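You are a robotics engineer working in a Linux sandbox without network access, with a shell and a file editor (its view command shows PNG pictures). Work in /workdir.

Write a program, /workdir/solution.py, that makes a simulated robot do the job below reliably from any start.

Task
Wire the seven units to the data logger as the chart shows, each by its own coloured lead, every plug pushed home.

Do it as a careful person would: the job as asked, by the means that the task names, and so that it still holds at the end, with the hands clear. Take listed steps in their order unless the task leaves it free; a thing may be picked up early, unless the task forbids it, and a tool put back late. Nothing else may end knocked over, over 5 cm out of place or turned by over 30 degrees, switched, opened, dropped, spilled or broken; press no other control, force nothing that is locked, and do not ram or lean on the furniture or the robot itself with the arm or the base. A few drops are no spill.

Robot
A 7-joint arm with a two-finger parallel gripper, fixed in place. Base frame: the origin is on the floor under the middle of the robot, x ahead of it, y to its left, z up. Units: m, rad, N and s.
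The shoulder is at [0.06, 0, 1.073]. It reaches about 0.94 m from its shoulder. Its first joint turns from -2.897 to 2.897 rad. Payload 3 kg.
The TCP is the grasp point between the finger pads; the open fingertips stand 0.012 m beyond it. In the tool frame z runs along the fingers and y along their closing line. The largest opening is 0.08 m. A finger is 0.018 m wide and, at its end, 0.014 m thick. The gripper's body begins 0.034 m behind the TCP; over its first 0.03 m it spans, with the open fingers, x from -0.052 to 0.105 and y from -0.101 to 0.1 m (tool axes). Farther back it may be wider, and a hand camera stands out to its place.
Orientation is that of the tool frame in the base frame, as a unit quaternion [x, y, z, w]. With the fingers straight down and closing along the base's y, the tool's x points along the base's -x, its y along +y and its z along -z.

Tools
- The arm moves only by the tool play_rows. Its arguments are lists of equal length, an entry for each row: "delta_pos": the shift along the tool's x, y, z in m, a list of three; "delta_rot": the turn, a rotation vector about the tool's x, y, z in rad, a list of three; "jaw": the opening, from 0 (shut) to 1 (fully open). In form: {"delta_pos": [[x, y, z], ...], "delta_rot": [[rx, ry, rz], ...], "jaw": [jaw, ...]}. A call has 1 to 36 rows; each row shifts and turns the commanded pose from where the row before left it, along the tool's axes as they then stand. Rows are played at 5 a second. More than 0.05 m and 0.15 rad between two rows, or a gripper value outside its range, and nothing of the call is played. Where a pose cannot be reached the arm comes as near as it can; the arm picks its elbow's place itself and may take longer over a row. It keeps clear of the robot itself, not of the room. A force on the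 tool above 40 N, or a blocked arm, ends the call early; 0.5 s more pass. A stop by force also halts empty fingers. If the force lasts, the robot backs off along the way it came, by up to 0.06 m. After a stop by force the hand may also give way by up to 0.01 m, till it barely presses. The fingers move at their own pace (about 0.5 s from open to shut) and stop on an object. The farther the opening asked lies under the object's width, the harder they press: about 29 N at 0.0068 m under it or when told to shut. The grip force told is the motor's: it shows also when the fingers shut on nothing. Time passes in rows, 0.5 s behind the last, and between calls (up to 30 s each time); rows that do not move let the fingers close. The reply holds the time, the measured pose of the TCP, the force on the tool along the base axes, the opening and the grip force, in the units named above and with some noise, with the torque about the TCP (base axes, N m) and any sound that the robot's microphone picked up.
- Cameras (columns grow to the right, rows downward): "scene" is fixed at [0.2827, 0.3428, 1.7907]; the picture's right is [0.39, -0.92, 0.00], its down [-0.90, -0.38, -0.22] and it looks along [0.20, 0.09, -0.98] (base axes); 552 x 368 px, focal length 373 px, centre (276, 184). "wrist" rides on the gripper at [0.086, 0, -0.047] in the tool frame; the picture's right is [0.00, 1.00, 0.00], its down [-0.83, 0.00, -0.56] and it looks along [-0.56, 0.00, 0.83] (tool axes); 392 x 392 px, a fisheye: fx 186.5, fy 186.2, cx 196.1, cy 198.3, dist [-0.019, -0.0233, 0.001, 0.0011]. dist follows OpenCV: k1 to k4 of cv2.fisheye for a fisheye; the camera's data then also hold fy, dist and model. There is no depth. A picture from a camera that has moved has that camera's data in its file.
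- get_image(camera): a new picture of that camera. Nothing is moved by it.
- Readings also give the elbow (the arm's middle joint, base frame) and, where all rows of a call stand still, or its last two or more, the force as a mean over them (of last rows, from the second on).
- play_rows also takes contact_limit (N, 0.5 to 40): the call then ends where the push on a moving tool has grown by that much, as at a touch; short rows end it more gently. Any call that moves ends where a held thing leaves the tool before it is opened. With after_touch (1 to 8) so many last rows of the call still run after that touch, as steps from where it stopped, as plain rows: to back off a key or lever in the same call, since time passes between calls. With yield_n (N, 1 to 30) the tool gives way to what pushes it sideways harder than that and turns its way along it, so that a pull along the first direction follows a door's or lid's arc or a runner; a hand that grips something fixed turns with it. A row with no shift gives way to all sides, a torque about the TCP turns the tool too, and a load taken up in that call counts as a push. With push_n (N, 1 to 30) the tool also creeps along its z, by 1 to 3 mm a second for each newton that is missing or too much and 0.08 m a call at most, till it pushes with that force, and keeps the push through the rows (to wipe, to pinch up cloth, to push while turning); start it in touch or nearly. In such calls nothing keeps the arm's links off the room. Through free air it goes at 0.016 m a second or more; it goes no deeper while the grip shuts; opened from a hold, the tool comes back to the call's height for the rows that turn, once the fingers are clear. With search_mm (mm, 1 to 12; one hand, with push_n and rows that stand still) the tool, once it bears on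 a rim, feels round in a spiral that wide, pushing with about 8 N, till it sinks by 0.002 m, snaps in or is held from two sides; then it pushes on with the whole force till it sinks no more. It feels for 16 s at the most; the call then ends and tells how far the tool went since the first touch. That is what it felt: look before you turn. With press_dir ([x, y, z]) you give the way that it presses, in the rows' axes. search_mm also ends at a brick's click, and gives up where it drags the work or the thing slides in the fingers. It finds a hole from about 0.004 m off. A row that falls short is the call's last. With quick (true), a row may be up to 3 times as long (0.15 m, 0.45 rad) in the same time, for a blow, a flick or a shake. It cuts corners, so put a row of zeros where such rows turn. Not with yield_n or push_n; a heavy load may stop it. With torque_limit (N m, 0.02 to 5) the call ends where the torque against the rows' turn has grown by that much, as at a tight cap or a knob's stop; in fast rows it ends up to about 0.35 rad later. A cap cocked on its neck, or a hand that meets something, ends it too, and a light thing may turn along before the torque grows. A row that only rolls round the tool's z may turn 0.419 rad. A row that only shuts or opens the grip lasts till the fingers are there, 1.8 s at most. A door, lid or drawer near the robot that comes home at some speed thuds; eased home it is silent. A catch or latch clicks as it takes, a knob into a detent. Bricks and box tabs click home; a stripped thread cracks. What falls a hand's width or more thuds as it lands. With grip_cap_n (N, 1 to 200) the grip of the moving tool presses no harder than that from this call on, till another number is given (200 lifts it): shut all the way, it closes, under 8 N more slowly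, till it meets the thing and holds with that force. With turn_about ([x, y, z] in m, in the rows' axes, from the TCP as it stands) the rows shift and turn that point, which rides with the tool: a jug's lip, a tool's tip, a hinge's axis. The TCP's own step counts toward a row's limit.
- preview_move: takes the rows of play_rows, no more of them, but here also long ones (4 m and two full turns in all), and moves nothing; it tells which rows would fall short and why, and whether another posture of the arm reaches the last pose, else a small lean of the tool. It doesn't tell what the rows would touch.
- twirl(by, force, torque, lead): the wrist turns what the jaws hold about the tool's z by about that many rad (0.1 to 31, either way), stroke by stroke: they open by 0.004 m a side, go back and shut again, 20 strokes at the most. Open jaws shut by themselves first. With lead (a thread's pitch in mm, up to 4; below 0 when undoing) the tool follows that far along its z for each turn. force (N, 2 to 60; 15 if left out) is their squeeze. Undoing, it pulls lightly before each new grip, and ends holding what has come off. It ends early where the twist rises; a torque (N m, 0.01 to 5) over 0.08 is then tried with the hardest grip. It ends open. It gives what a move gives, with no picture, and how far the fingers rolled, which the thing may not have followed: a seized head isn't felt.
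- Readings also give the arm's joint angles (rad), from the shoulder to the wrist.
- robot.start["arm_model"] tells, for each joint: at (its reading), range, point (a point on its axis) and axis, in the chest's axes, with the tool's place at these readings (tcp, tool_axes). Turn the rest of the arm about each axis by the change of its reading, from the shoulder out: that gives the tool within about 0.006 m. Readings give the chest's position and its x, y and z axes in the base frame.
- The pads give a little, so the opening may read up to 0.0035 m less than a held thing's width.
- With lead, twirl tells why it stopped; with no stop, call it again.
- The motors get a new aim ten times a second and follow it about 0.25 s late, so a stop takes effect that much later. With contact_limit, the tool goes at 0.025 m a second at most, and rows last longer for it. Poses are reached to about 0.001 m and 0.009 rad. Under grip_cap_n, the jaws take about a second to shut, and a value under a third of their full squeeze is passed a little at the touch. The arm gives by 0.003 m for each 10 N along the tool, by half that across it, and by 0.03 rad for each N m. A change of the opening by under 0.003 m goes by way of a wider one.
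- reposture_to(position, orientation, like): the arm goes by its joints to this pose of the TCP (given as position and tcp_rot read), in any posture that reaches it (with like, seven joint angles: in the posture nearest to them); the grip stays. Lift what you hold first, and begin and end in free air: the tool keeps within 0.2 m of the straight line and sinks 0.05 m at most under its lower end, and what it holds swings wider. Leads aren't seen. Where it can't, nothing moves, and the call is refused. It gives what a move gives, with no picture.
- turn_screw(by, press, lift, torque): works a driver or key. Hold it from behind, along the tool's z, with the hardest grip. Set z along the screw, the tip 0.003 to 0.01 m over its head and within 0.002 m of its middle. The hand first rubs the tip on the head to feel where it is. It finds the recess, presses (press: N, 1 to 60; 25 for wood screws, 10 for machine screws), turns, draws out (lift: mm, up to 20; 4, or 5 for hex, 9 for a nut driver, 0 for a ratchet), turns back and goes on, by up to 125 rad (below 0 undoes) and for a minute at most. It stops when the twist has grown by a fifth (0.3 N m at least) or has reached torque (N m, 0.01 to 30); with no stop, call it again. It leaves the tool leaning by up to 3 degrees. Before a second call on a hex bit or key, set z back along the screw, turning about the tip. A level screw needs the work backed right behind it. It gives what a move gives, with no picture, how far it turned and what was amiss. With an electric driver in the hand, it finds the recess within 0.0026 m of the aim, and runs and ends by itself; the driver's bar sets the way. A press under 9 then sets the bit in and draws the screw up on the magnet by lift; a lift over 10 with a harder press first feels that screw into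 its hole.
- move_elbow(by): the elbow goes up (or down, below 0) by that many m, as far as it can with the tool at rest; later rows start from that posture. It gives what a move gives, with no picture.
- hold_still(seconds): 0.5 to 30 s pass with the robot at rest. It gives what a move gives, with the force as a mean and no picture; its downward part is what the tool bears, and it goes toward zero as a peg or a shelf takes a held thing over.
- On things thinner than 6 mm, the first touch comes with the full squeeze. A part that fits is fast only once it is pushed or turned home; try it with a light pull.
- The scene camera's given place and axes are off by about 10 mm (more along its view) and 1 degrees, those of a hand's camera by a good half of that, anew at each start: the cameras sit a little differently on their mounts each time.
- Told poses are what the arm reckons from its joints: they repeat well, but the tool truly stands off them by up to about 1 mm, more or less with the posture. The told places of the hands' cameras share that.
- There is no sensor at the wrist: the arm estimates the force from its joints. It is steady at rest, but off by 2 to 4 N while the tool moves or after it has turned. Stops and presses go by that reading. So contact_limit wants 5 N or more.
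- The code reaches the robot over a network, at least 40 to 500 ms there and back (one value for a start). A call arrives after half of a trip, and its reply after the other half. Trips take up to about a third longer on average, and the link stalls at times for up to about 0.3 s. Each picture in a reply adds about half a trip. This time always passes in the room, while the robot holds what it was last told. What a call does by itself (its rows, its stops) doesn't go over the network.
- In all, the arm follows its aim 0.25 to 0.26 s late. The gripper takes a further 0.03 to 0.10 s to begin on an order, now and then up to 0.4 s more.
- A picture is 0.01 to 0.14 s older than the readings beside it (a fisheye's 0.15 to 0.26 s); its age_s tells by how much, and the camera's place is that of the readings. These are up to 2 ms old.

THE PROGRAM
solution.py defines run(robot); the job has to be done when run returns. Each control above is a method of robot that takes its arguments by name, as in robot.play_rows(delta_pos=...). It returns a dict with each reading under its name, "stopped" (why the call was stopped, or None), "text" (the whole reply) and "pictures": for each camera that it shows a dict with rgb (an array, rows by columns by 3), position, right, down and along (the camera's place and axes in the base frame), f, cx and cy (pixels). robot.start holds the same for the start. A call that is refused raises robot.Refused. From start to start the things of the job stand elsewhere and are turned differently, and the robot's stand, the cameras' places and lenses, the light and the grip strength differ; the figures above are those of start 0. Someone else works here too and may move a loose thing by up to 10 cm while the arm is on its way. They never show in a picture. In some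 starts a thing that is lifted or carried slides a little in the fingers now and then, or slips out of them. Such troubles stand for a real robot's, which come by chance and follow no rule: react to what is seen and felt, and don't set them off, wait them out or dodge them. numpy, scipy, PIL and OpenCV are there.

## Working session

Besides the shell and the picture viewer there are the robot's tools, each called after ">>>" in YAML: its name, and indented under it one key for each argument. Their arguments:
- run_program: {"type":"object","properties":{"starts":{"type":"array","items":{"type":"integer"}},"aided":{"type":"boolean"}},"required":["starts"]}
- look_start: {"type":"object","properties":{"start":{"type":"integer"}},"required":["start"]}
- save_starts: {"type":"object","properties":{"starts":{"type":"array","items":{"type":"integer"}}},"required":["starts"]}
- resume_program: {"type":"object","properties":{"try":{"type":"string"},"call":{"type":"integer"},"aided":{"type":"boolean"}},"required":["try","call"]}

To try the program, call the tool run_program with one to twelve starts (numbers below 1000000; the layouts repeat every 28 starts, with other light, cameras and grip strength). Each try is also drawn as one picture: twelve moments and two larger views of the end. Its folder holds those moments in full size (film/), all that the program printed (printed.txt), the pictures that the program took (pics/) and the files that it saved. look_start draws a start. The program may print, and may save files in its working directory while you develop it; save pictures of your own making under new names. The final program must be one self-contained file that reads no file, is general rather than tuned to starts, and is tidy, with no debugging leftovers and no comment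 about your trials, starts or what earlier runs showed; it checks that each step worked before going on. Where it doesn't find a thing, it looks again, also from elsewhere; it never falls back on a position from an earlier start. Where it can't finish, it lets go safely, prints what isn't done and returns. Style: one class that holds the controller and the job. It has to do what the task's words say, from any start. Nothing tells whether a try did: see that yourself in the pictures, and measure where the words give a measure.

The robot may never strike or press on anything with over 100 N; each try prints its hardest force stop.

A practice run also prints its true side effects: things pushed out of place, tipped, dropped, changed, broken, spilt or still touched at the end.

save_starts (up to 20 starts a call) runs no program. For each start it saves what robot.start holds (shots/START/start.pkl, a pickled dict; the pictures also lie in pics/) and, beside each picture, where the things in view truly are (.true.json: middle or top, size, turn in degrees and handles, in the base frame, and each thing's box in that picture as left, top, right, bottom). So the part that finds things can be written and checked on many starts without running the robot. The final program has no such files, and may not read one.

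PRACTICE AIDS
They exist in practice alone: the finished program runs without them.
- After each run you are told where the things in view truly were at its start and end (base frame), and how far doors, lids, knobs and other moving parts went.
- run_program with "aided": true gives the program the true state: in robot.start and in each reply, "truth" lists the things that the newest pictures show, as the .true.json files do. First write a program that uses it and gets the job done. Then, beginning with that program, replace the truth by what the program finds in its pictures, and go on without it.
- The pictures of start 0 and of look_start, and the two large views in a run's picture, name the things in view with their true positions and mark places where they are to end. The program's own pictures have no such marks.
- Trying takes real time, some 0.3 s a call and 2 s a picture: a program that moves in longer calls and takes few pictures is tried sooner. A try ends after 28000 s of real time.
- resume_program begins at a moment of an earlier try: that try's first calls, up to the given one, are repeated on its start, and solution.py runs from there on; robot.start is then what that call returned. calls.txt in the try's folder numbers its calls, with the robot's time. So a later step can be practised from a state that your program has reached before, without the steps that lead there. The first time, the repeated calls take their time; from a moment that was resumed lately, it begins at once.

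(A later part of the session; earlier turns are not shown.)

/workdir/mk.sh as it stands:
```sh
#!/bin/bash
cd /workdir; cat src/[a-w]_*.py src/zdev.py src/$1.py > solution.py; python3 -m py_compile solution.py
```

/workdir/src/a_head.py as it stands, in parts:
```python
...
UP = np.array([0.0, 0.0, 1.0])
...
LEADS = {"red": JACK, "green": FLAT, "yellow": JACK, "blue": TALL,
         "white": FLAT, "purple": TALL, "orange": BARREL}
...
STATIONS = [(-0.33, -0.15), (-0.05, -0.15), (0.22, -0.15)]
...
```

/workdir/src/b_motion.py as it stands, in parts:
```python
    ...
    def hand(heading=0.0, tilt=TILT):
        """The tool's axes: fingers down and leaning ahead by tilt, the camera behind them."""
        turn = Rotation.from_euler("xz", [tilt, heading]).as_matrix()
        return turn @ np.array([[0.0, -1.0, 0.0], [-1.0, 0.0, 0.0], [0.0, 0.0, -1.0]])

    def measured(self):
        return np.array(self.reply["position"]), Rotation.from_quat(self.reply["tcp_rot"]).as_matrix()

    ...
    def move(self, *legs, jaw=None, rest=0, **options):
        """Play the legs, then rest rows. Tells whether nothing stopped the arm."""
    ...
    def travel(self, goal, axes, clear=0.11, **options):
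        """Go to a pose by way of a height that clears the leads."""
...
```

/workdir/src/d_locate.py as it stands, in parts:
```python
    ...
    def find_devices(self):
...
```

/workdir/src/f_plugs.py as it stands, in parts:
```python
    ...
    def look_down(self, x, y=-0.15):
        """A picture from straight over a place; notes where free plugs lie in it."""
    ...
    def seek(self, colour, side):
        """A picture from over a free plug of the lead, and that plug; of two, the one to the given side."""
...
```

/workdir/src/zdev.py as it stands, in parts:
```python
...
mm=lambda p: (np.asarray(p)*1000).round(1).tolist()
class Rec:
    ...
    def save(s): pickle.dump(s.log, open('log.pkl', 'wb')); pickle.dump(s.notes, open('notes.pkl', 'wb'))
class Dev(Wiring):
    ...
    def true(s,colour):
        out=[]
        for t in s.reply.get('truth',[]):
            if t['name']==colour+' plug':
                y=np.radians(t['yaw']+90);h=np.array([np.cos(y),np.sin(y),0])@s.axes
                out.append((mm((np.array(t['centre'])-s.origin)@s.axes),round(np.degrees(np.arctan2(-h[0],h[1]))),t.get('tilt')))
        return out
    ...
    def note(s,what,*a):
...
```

View /workdir/v/a.png

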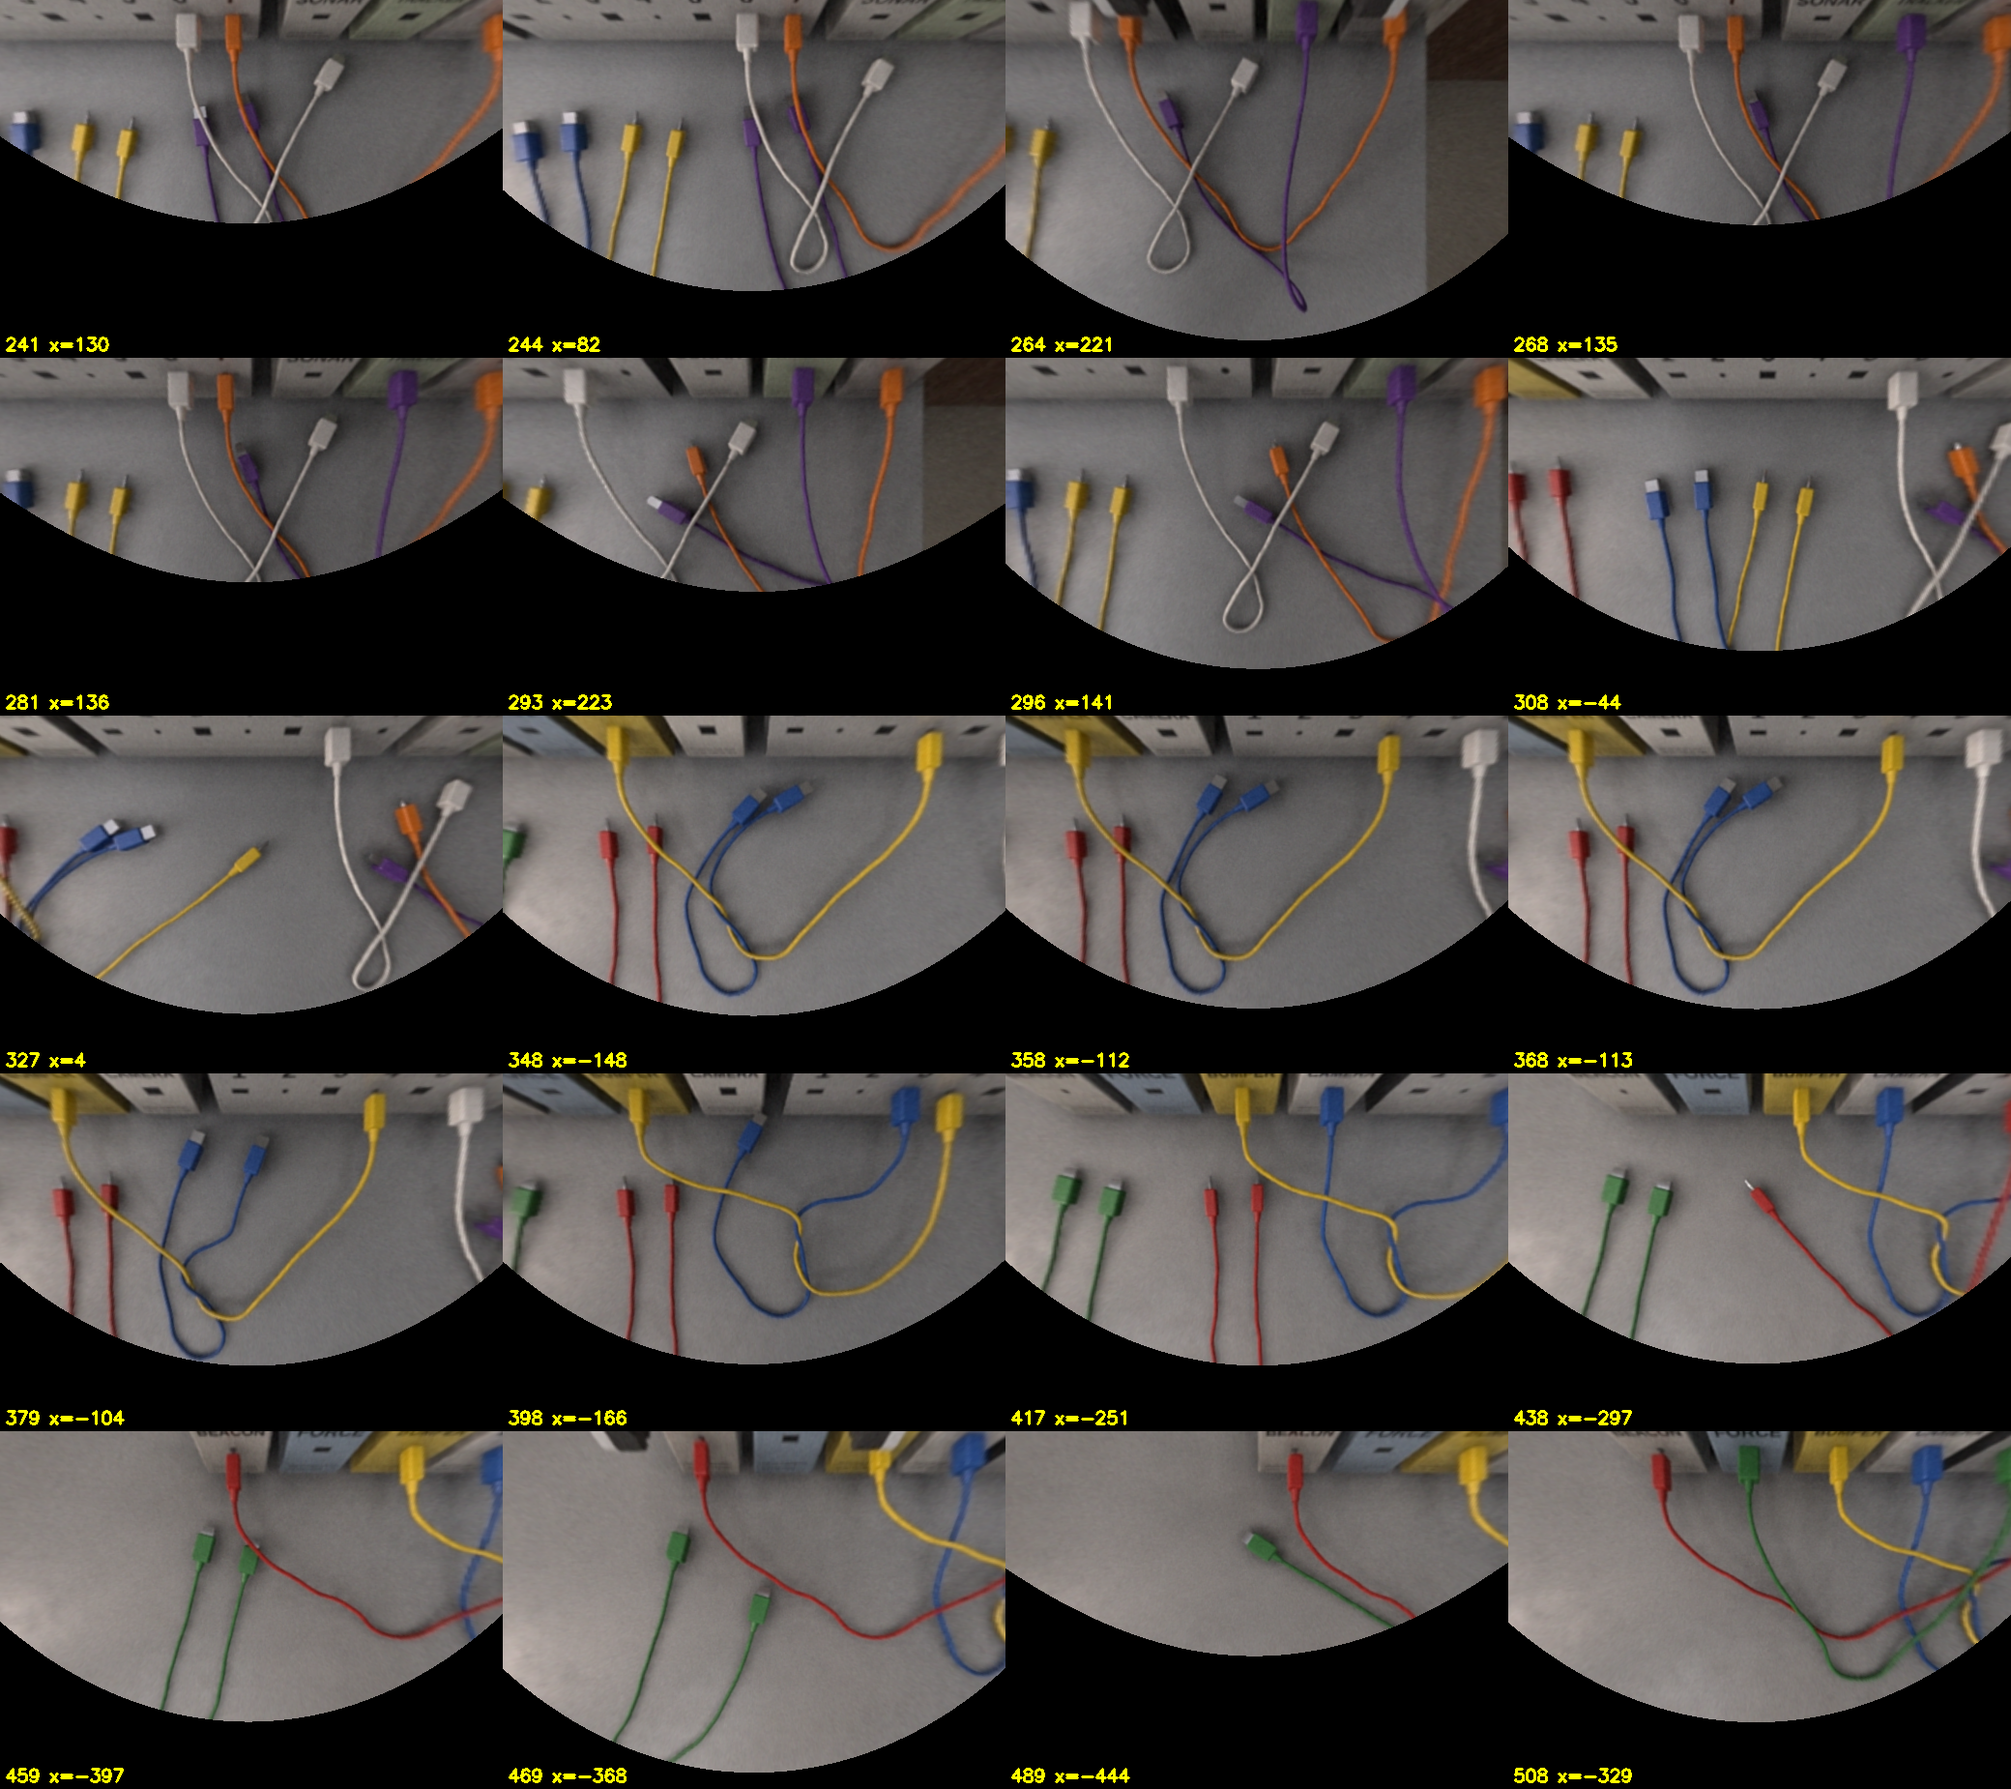

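```bash
cd /workdir && cat > src/x3.py <<'E'
def run(robot):
    rec=Rec(robot); w=Dev(rec)
    try:
        w.find_devices(); w.note('found')
        for p in STATIONS: w.look_down(*p)
        tests=[('green',-1,0.15,(0,0),(0,-0.05),0,6),('green',1,0.15,(0,0),(0.04,0),0.5,6),
               ('red',-1,0.15,(0,0),(-0.04,0),0,6),('red',1,0.0,(0,0),(0.03,0),0,6),
               ('blue',-1,0.15,(-0.016,0),(-0.02,-0.04),0,6),('blue',1,0.15,(0,0),(0,-0.05),0,None),
               ('yellow',-1,0.15,(0,0),(-0.03,-0.03),0.6,4),('yellow',1,0.3,(0.014,0),(0.02,-0.04),0,6)]
        for c,side,tilt,off,d,rot,push in tests:
            v,p=w.seek(c,side); print(c,side,tilt,off,d,rot,push,'\n  before',w.true(c))
            top=p.centre+[off[0],off[1],0]; top[2]=LEADS[c].height
            ax=w.hand(0,tilt); tcp=top-ax@[-0.009*(tilt>0),0,0.012]
            w.travel(tcp+0.012*UP,ax,jaw=0)
            w.move((tcp-0.006*UP,None,0.002),contact_limit=5)
            print('  touch',mm(w.place-tcp),w.reply['wrist_force'],w.true(c))
            goal=w.place+[d[0],d[1],0]
            if push: w.move((goal,w.hand(rot,tilt),0.005),push_n=push,press_dir=(-UP@w.turn).tolist())
            else: w.move((goal-0.002*UP,w.hand(rot,tilt),0.005))
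            w.aim=w.measured()
            print('  moved',mm(w.place-tcp),w.reply['wrist_force'],w.reply['stopped'],w.true(c))
            w.move((w.place+0.05*UP,None,0.02)); print('  after',w.true(c))
        for p in STATIONS: w.look_down(*p)
    except Exception: traceback.print_exc(file=__import__('sys').stdout)
    finally: rec.save()
E
./mk.sh x3
```

```text
(no output)
```

>>> run_program:
  starts: [17]
  aided: true

```text
start 17: the program ran to its end; ended at 138 s after 91 calls; force stops 2, the hardest at 40 N; side effects: none; picture: runs/010_start17/film.png
truly, at the start (base frame, m): red lead middle [0.347, 0.439, 0.743]; red plug middle [0.416, 0.558, 0.746], turned -40.0 degrees; red plug middle [0.453, 0.527, 0.746], turned -40.0 degrees; green lead middle [0.216, 0.583, 0.743]; green plug middle [0.319, 0.67, 0.746], turned -60.0 degrees; green plug middle [0.343, 0.629, 0.746], turned -60.0 degrees; yellow lead middle [0.491, 0.278, 0.743]; yellow plug middle [0.589, 0.371, 0.746], turned -55.0 degrees; yellow plug middle [0.617, 0.335, 0.746], turned -57.0 degrees; blue lead middle [0.447, 0.318, 0.744]; blue plug middle [0.508, 0.44, 0.747], turned -34.0 degrees; blue plug middle [0.548, 0.413, 0.747], turned -41.0 degrees; white lead middle [0.713, 0.125, 0.743]; white plug middle [0.808, 0.221, 0.746], turned -34.0 degrees; white plug middle [0.768, 0.248, 0.746], turned -34.0 degrees; purple lead middle [0.614, 0.173, 0.743]
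truly, at the end (base frame, m): red lead middle [0.347, 0.441, 0.743]; red plug middle [0.406, 0.569, 0.746], turned -38.0 degrees; red plug middle [0.464, 0.518, 0.746], turned -44.0 degrees; green lead middle [0.216, 0.578, 0.743]; green plug middle [0.314, 0.671, 0.746], turned -59.0 degrees; green plug middle [0.348, 0.617, 0.746], turned -63.0 degrees; yellow lead middle [0.487, 0.276, 0.743]; yellow plug middle [0.574, 0.381, 0.746], turned -52.0 degrees; yellow plug middle [0.616, 0.334, 0.746], turned -57.0 degrees; blue lead middle [0.445, 0.317, 0.744]; blue plug middle [0.505, 0.439, 0.747], turned -35.0 degrees; blue plug middle [0.547, 0.412, 0.747], turned -39.0 degrees; white lead middle [0.713, 0.125, 0.743]; white plug middle [0.808, 0.221, 0.746], turned -34.0 degrees; white plug middle [0.768, 0.248, 0.746], turned -34.0 degrees; purple lead middle [0.614, 0.173, 0.743]
6, -83.5, 4.5], -14, 90), ([-387.4, -97.7, 4.5], -18, 90)]
red -1 0.15 (0, 0) (-0.04, 0) 0 6 
  before [([-297.6, -91.5, 4.5], 5, 90), ([-249.5, -87.3, 4.5], 5, 90)]
  touch [0.3, -0.0, 0.8] [-0.7, 0.1, 2.1] [([-297.6, -91.5, 4.5], 5, 90), ([-249.5, -87.3, 4.5], 5, 90)]
  moved [-39.8, 0.0, -1.7] [-0.3, -1.4, 1.1] None [([-312.5, -90.8, 4.5], 7, 90), ([-249.5, -87.3, 4.5], 5, 90)]
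  after [([-312.5, -90.8, 4.5], 7, 90), ([-249.5, -87.3, 4.5], 5, 90)]
red 1 0.0 (0, 0) (0.03, 0) 0 6 
  before [([-312.5, -90.8, 4.5], 7, 90), ([-249.5, -87.3, 4.5], 5, 90)]
  touch [-0.8, 0.2, -1.4] [-2.2, 0.2, 2.5] [([-312.5, -90.8, 4.5], 7, 90), ([-249.5, -87.3, 4.5], 5, 90)]
  moved [29.5, -0.1, -1.3] [-2.4, 2.9, 6.7] None [([-312.5, -90.8, 4.5], 7, 90), ([-235.4, -85.9, 4.5], 1, 90)]
  after [([-312.5, -90.8, 4.5], 7, 90), ([-235.4, -85.9, 4.5], 1, 90)]
blue -1 0.15 (-0.016, 0) (-0.02, -0.04) 0 6 
  before [([-149.2, -110.1, 5.5], 11, 90), ([-101.8, -100.9, 5.5], 4, 90)]
  touch [-0.2, 0.7, 1.1] [0.5, 1.3, 1.7] [([-149.2, -110.1, 5.5], 11, 90), ([-101.8, -100.9, 5.5], 4, 90)]
  moved [-19.6, -40.1, -12.0] [1.5, 1.4, -0.4] None [([-150.6, -112.9, 5.5], 10, 90), ([-101.8, -100.9, 5.5], 4, 90)]
  after [([-150.6, -112.9, 5.5], 10, 90), ([-101.8, -100.9, 5.5], 4, 90)]
blue 1 0.15 (0, 0) (0, -0.05) 0 None 
  before [([-150.6, -112.9, 5.5], 10, 90), ([-101.8, -100.9, 5.5], 4, 90)]
  touch [-0.2, -0.1, 1.1] [0.5, 0.7, 1.0] [([-150.6, -112.9, 5.5], 10, 90), ([-101.8, -100.9, 5.5], 4, 90)]
  moved [-0.2, -49.8, -0.8] [0.6, 3.3, -1.4] None [([-150.6, -112.9, 5.5], 10, 90), ([-101.8, -100.9, 5.5], 6, 90)]
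  after [([-150.6, -112.9, 5.5], 10, 90), ([-101.8, -100.9, 5.5], 6, 90)]
yellow -1 0.15 (0, 0) (-0.03, -0.03) 0.6 4 
  before [([-43.1, -101.7, 4.5], -10, 90), ([2.2, -107.4, 4.5], -12, 90)]
  touch [-0.5, -0.1, 0.8] [-0.3, 0.9, 1.9] [([-43.1, -101.7, 4.5], -10, 90), ([2.2, -107.4, 4.5], -12, 90)]
  moved [-30.4, -30.1, -4.8] [0.5, 0.2, -0.7] None [([-60.1, -104.5, 5.5], -7, 93), ([2.2, -107.4, 4.5], -12, 90)]
  after [([-60.8, -105.2, 4.5], -7, 90), ([2.2, -107.4, 4.5], -12, 90)]
yellow 1 0.3 (0.014, 0) (0.02, -0.04) 0 6 
  before [([-60.8, -105.2, 4.5], -7, 90), ([2.2, -107.4, 4.5], -12, 90)]
  touch [-0.4, -0.1, 3.5] [-0.7, 0.2, 1.5] [([-60.8, -105.2, 4.5], -7, 90), ([2.2, -107.4, 4.5], -12, 90)]
  moved [19.4, -38.9, -6.4] [2.2, -0.3, 1.2] None [([-60.8, -105.2, 4.5], -7, 90), ([2.2, -108.8, 4.5], -12, 90)]
  after [([-60.8, -105.2, 4.5], -7, 90), ([2.2, -108.8, 4.5], -12, 90)]
```

```bash
cd /workdir && ls && wc -l src/*.py && cat src/a_head.py src/b_motion.py
```

```text
__pycache__
cal0.pkl
geo.py
lib0.py
lib1.py
mk.sh
mont.py
off.py
pics
runs
seq.py
shots
solution.py
src
start0
t1.py
t10.py
t11.py
t12.py
t13.py
t2.py
t3.py
t4.py
t5.py
t6.py
t7.py
t8.py
t9.py
tr.py
v
   66 src/a_head.py
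   87 src/b_motion.py
   41 src/c_camera.py
  140 src/d_locate.py
  144 src/f_plugs.py
  150 src/g_take.py
   80 src/h_insert.py
   43 src/j_job.py
   14 src/x1.py
    8 src/x2.py
   25 src/x3.py
   39 src/zdev.py
  837 total
"""Wire seven units to a data logger, each by its own coloured lead.

Places are given in the bench frame: x runs along the row of devices, y into their front
faces and z up from the table, with the origin under the logger's middle port.
"""
from collections import namedtuple
from itertools import permutations, product
from types import SimpleNamespace

import cv2
import numpy as np
from scipy.optimize import least_squares, linear_sum_assignment
from scipy.spatial.transform import Rotation

UP = np.array([0.0, 0.0, 1.0])
AHEAD = np.array([0.0, 1.0, 0.0])

# The equipment. A kind of plug: its body, the length of its metal tip and its socket's mouth.
Kind = namedtuple("Kind", "width height tip mouth round")
JACK = Kind(0.012, 0.012, 0.014, (0.0044, 0.0044), True)
BARREL = Kind(0.013, 0.013, 0.011, (0.0064, 0.0064), True)
FLAT = Kind(0.018, 0.012, 0.009, (0.0133, 0.0057), False)
TALL = Kind(0.016, 0.014, 0.013, (0.0132, 0.0091), False)
BODY, SLEEVE, BEVEL, CABLE = 0.028, 0.010, 0.0012, 0.47
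LEADS = {"red": JACK, "green": FLAT, "yellow": JACK, "blue": TALL,
         "white": FLAT, "purple": TALL, "orange": BARREL}
HUES = {"red": 2, "orange": 23, "yellow": 46, "green": 123, "blue": 220, "purple": 270}
Plug = namedtuple("Plug", "colour centre axes match")
Socket = namedtuple("Socket", "name x kind")
UNITS = [Socket("BEACON", -0.4125, JACK), Socket("FORCE", -0.3375, FLAT),
         Socket("BUMPER", -0.2625, JACK), Socket("CAMERA", -0.1875, TALL),
         Socket("SONAR", 0.1875, FLAT), Socket("TRACKER", 0.2625, TALL),
         Socket("12 V", 0.3375, BARREL)]
PORTS = [Socket(f"port {i + 1}", 0.038 * (i - 3), kind)
         for i, kind in enumerate((FLAT, JACK, TALL, JACK, TALL, FLAT, BARREL))]
SOCKET_Z, HOUSING_Z, ROW_ENDS = 0.040, 0.076, (-0.444, 0.369)
USUAL_TABLE_Z = 0.74

CAMERA, FINGER = np.array([0.086, 0, -0.047]), 0.015
TILT = 0.24
FAST, SLOW = 0.045, 0.004
PINCH_Z, GRIP_Z, CARRY_Z = 0.0135, 0.016, 0.075
STATIONS = [(-0.33, -0.15), (-0.05, -0.15), (0.22, -0.15)]
FLAT_ON_TABLE = [0.01, 0.01, 0, 0, 0, 0.8]
Grip = namedtuple("Grip", "cost place heading opening shallow")
FAR_FIRST = 1
ORDER = ["orange", "white", "purple", "yellow", "blue", "red", "green"]


class Wiring:
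    class Failed(Exception):
        """A step that did not work."""

    class Hindered(Failed):
        """A plug that cannot be gripped as it lies."""

    def __init__(self, robot):
        self.robot = robot
        self.reply = robot.start
        self.origin, self.axes = np.array([0.0, 0.0, USUAL_TABLE_Z]), np.eye(3)
        self.mount = np.zeros(6)
        self.jaw = 1.0
        self.aim = self.measured()
        self.chart = {colour: (unit, PORTS[port - 1]) for colour, unit, port in zip(LEADS, UNITS, (2, 1, 4, 3, 6, 5, 7))}
        self.filled, self.lying = {}, []

    # ---------------------------------------------------------------- moving

    @staticmethod
    def forward(heading):
        return np.array([-np.sin(heading), np.cos(heading), 0.0])

    @staticmethod
    def level(heading):
        return Rotation.from_rotvec(heading * UP).as_matrix()

    @staticmethod
    def heading(axes):
        return np.arctan2(-axes[0, 1], axes[1, 1])

    @staticmethod
    def hand(heading=0.0, tilt=TILT):
        """The tool's axes: fingers down and leaning ahead by tilt, the camera behind them."""
        turn = Rotation.from_euler("xz", [tilt, heading]).as_matrix()
        return turn @ np.array([[0.0, -1.0, 0.0], [-1.0, 0.0, 0.0], [0.0, 0.0, -1.0]])

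    def measured(self):
        return np.array(self.reply["position"]), Rotation.from_quat(self.reply["tcp_rot"]).as_matrix()

    def measured_place(self):
        return self.on_bench(self.measured())[0]

    def on_bench(self, pose):
        return (pose[0] - self.origin) @ self.axes, self.axes.T @ pose[1]

    @property
    def place(self):
        return self.on_bench(self.aim)[0]

    @property
    def turn(self):
        return self.on_bench(self.aim)[1]

    def rows(self, legs):
        """Rows through the legs (place, axes or None, step), and the pose where they end."""
        place, turn = self.on_bench(self.aim)
        shifts, turns = [], []
        for goal, axes, step in legs:
            way = np.asarray(goal, float) - place
            spin = np.zeros(3) if axes is None else Rotation.from_matrix(turn.T @ axes).as_rotvec()
            count = int(np.ceil(max(1, np.linalg.norm(way) / step, np.linalg.norm(spin) / 0.14)))
            for _ in range(count):
                shifts.append((way @ turn / count).tolist())
                turns.append((spin / count).tolist())
                turn = turn @ Rotation.from_rotvec(spin / count).as_matrix()
            place = place + way
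        return shifts, turns, (self.origin + self.axes @ place, self.axes @ turn)

    def move(self, *legs, jaw=None, rest=0, **options):
        """Play the legs, then rest rows. Tells whether nothing stopped the arm."""
        if jaw is not None:
            self.jaw = float(np.clip(jaw / 0.08, 0, 1))
        shifts, turns, end = self.rows(legs)
        shifts, turns = shifts + [[0, 0, 0]] * rest, turns + [[0, 0, 0]] * rest
        for i in range(0, len(shifts), 36):
            part = slice(i, i + 36)
            self.reply = self.robot.play_rows(delta_pos=shifts[part], delta_rot=turns[part],
                                              jaw=[self.jaw] * len(shifts[part]), **options)
            if self.reply["stopped"]:
                self.aim = self.measured()
                return False
        self.aim = end
        place, turn = self.measured()
        free = np.linalg.norm(self.reply["wrist_force"]) < 5
        astray = np.linalg.norm(place - end[0]) > 0.0015 or np.abs(turn - end[1]).max() > 0.015
        if free and astray:
            self.aim = place, turn
        return True

    def reaches(self, goal, axes):
        shifts, turns, _ = self.rows([(goal, axes, 0.1)])
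        reply = self.robot.preview_move(delta_pos=shifts, delta_rot=turns, jaw=[self.jaw] * len(shifts))
        return "fall short" not in reply["text"]

    def travel(self, goal, axes, clear=0.11, **options):
        """Go to a pose by way of a height that clears the leads."""
        here, goal = self.place, np.asarray(goal, float)
        legs = [(np.r_[here[:2], clear], None, FAST)] if here[2] < clear - 0.005 else []
        if goal[2] < clear - 0.005:
            legs.append((np.r_[goal[:2], clear], axes, FAST))
        if not self.move(*legs, (goal, axes, FAST), **options):
            raise self.Failed("the arm was stopped on its way")
```

```bash
cd /workdir && cat src/c_camera.py src/d_locate.py
```

```text
    # ---------------------------------------------------------------- pictures

    def look(self, camera="wrist"):
        return self.view(self.robot.get_image(camera=camera)["pictures"][camera])

    def view(self, picture):
        axes = np.column_stack([picture["right"], picture["down"], picture["along"]])
        return SimpleNamespace(
            rgb=picture["rgb"].astype(np.float32), position=np.array(picture["position"]), axes=axes,
            focal=np.array([picture["f"], picture.get("fy", picture["f"])]),
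            centre=np.array([picture["cx"], picture["cy"]]), dist=picture.get("dist"), leads=None)

    def eye(self, view):
        """The camera's place and axes on the bench, with its mount put right."""
        mount = np.zeros(6) if view.dist is None else self.mount
        return self.on_bench((view.position + view.axes @ mount[:3],
                              view.axes @ Rotation.from_rotvec(mount[3:]).as_matrix()))

    def project(self, view, points):
        """Pixels of bench points; those out of sight come to lie far outside the picture."""
        place, axes = self.eye(view)
        local = (np.asarray(points, float) - place) @ axes
        if view.dist is None:
            scale, seen = 1 / np.maximum(local[..., 2], 1e-3), local[..., 2] > 0.05
        else:
            off = np.maximum(np.hypot(local[..., 0], local[..., 1]), 1e-9)
            angle = np.arctan2(off, local[..., 2])
            scale = angle * np.polyval([*view.dist[::-1], 1], angle ** 2) / off
            seen = angle < 1.06
        pixels = view.centre + view.focal * local[..., :2] * scale[..., None]
        return np.where(seen[..., None], pixels, -1000.0)

    @staticmethod
    def pick(image, pixels, method=cv2.INTER_LINEAR):
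        return cv2.remap(image, pixels.astype(np.float32), None, method)

    @staticmethod
    def grid(xs, ys, zs):
        """Bench points on a lattice, without the axes that hold a single value."""
        return np.squeeze(np.stack(np.meshgrid(xs, ys, zs, indexing="ij"), -1).transpose(2, 1, 0, 3))

    # ---------------------------------------------------------------- finding the devices

    def row_guesses(self, view):
        """Likely bench frames (origin, angle), by the colours of the devices' tops."""
        cell, span = 0.005, 1.15
        line = np.arange(-span, span, cell)
        level = (self.grid(line, line, USUAL_TABLE_Z + HOUSING_Z) - self.origin) @ self.axes
        flat = self.pick(view.rgb, self.project(view, level)) + 1
        seen = flat.sum(2) > 12
        if not seen.any():
            return []
        red, green, blue = np.moveaxis(np.log(flat / np.median(flat[seen], 0) + 0.1), 2, 0)
        looks = np.dstack([green, np.minimum(red, green) - blue, blue - red, green - (red + blue) / 2])
        looks = np.clip(looks * seen[..., None], [-1, -0.2, -0.3, -0.2], [0.5, 0.8, 0.4, 0.2])
        looks = looks.astype(np.float32)

        def patch(image, x, width, near, far):
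            mean = cv2.blur(image, (round(width / cell), round((far - near) / cell)))
            return np.roll(mean, (-round((near + far) / 2 / cell), -round(x / cell)), (0, 1))

        found = []
        for degrees in range(-180, 180, 2):
            spin = cv2.getRotationMatrix2D((span / cell, span / cell), degrees, 1)
            light, *tints = cv2.split(cv2.warpAffine(looks, spin, looks.shape[:2]))
            score = sum(np.tanh((patch(light, x, 0.08, 0.003, 0.022) - patch(light, x, 0.08, 0.03, 0.075)) / 0.8)
                        for x in (-0.09, 0, 0.09))
            for tint, unit, strength in zip(tints, (2, 1, 5), (0.3, 0.15, 0.05)):
                own = patch(tint, UNITS[unit].x, 0.06, -0.02, 0.07)
                score += np.tanh((own - np.maximum(np.roll(own, 15, 1), np.roll(own, -15, 1))) / strength)
            score[(line < 0.45) | (line > 0.95)] = 0
            score[:, np.abs(line) > 0.45] = 0
            row, column = np.unravel_index(score.argmax(), score.shape)
            axes = Rotation.from_euler("z", degrees, degrees=True).as_matrix()
            found.append((score[row, column], axes @ [line[column], line[row], USUAL_TABLE_Z], axes))
        guesses = []
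        for score, origin, axes in sorted(found, key=lambda guess: -guess[0]):
            if score > 2.8 and all(np.linalg.norm(origin - other) > 0.08 for other, _ in guesses):
                guesses.append((origin, axes))
        return guesses[:2]

    def mouth_scores(self, view, kind, xs, zs):
        """How much each point of the front faces looks like the mouth of such a socket."""
        cell = xs[1] - xs[0]
        face = self.pick(view.rgb.mean(2), self.project(view, self.grid(xs, 0.0, zs)), cv2.INTER_CUBIC)
        half = [int((size / 2 + 0.0025) / cell) for size in kind.mouth]
        x, z = np.meshgrid(*(np.arange(-n, n + 1) * cell for n in half))
        if kind.round:
            outside = np.hypot(x, z) - kind.mouth[0] / 2
        else:
            outside = np.maximum(np.abs(x) - kind.mouth[0] / 2, np.abs(z) - kind.mouth[1] / 2)
        face = cv2.copyMakeBorder(face, half[1], half[1], half[0], half[0], cv2.BORDER_REPLICATE)
        scores = cv2.matchTemplate(face, np.tanh(outside / 0.0008).astype(np.float32), cv2.TM_CCOEFF_NORMED)
        return scores * (cv2.blur(face, (3, 3)) > 3)[half[1]:-half[1], half[0]:-half[0]]

    def find_mouth(self, view, socket, near, reach):
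        """The middle of a socket's mouth on the front face, sought round (x, z), or None."""
        cell = 0.0004
        line = np.arange(-round((reach + 0.01) / cell), round((reach + 0.01) / cell) + 1) * cell
        scores = self.mouth_scores(view, socket.kind, near[0] + line, near[1] + line)
        within = np.hypot(*np.meshgrid(line, line)) < reach
        row, column = np.unravel_index(np.where(within, scores, -2).argmax(), scores.shape)
        if scores[row, column] < max(0.8, scores[row - 1:row + 2, column - 1:column + 2].max()):
            return None
        fine = [cell * (c - a) / (2 * (2 * b - a - c) + 1e-9)
                for a, b, c in (scores[row, column - 1:column + 2], scores[row - 1:row + 2, column])]
        return np.array([near[0] + line[column] + fine[0], 0, near[1] + line[row] + fine[1]])

    def sight_sockets(self, view, reach):
        """(view, socket, pixel) of the near sockets, matched as one pattern up to reach from its place."""
        eye = self.eye(view)[0]
        near = [s for s in UNITS + PORTS if abs(s.x - eye[0]) < 0.16]
        cell = 0.0005
        xs = eye[0] + np.arange(-0.25, 0.25, cell)
        zs = SOCKET_Z + np.arange(-reach - 0.01, reach + 0.01, cell)
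        maps = {kind: cv2.dilate(self.mouth_scores(view, kind, xs, zs), np.ones((5, 5)))
                for kind in {s.kind for s in near}}
        count, best = int(2 * reach / cell), (0, None)
        for stretch, slope in product(np.linspace(-5, 5, 21) * reach, np.linspace(-0.045, 0.045, 7)):
            spots = [np.array([s.x + stretch * (s.x - eye[0]), SOCKET_Z + slope * (s.x - eye[0])]) for s in near]
            starts = [np.round((spot - reach - [xs[0], zs[0]]) / cell).astype(int) for spot in spots]
            total = sum(np.maximum(maps[s.kind][j:j + count, i:i + count] - 0.5, 0)
                        for s, (i, j) in zip(near, starts))
            if total.max() > best[0]:
                shift = np.array(np.unravel_index(total.argmax(), total.shape))[::-1] * cell - reach
                best = total.max(), [spot + shift for spot in spots]
        mouths = [(s, self.find_mouth(view, s, spot, 0.003)) for s, spot in zip(near, best[1] or [])]
        return [(view, s, self.project(view, mouth)) for s, mouth in mouths if mouth is not None]

    def adjust(self, sights, guess):
        """Fit the bench frame and the camera's mount to the sighted sockets; gives the usual miss in pixels."""
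        spread = np.array([0.03, 0.03, 0.01, 0.05] + [0.006] * 3 + [0.01] * 3)

        def misses(units):
            change = units * spread
            self.origin = guess[0] + change[:3]
            self.axes = guess[1] @ Rotation.from_rotvec(change[3] * UP).as_matrix()
            self.mount = change[4:]
            off = [self.project(view, [s.x, 0, SOCKET_Z]) - pixel for view, s, pixel in sights]
            return np.r_[np.clip(np.ravel(off), -50, 50) / 0.4, units]

        fit = least_squares(misses, np.zeros(10), loss="soft_l1", f_scale=2)
        return 0.4 * np.median(np.abs(misses(fit.x)[:-10]))

    def calibrate(self, guess):
        """From a rough bench frame to a fine one, and to the camera's true mount."""
        (self.origin, self.axes), self.mount = guess, np.zeros(6)
        self.travel([0, -0.14, 0.26], self.hand(0, 0.15), clear=0.26, jaw=0.08, rest=1)
        closer = [g for g in self.row_guesses(self.look()) if np.linalg.norm(g[0] - guess[0]) < 0.15]
        self.origin, self.axes = guess = closer[0] if closer else guess
        sights = []
        for x, y, z, heading, tilt in ((0, -0.10, 0.12, 0, 0.25), (0, -0.06, 0.10, 0.6, 0.3),
                                       (0, -0.06, 0.13, 0, 0.65), (0, -0.06, 0.10, -0.6, 0.3),
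                                       (0, -0.07, 0.13, 0, -0.1), (0.21, -0.09, 0.10, 0, 0.25),
                                       (-0.3, -0.08, 0.10, 0, 0.25)):
            self.travel([x, y, z], self.hand(heading, tilt), clear=0.09, rest=2)
            sights += self.sight_sockets(self.look(), 0.012 if sights else 0.03)
            if len(sights) < 5 or self.adjust(sights, guess) > 0.8:
                raise self.Failed("the sockets are not where the devices seemed to stand")
        if len(sights) < 25:
            raise self.Failed("too few sockets were seen")

    def outlooks(self):
        """Pictures in which to seek the devices: the scene's, then the hand's from all round."""
        yield self.view(self.robot.start["pictures"]["scene"])
        for bearing in (0.5, -0.2, 1.2, -0.9):
            self.origin, self.axes = np.array([0.0, 0.0, USUAL_TABLE_Z]), np.eye(3)
            heading = bearing - np.pi / 2
            self.travel(0.45 * self.forward(heading) + 0.38 * UP, self.hand(heading, 0), clear=0.3, rest=1)
            yield self.look()
            yield self.look("scene")

    def find_devices(self):
        for view in self.outlooks():
            for guess in self.row_guesses(view):
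                try:
                    return self.calibrate(guess)
                except self.Failed as why:
                    print(why)
        raise self.Failed("the logger and the units were not found")
```

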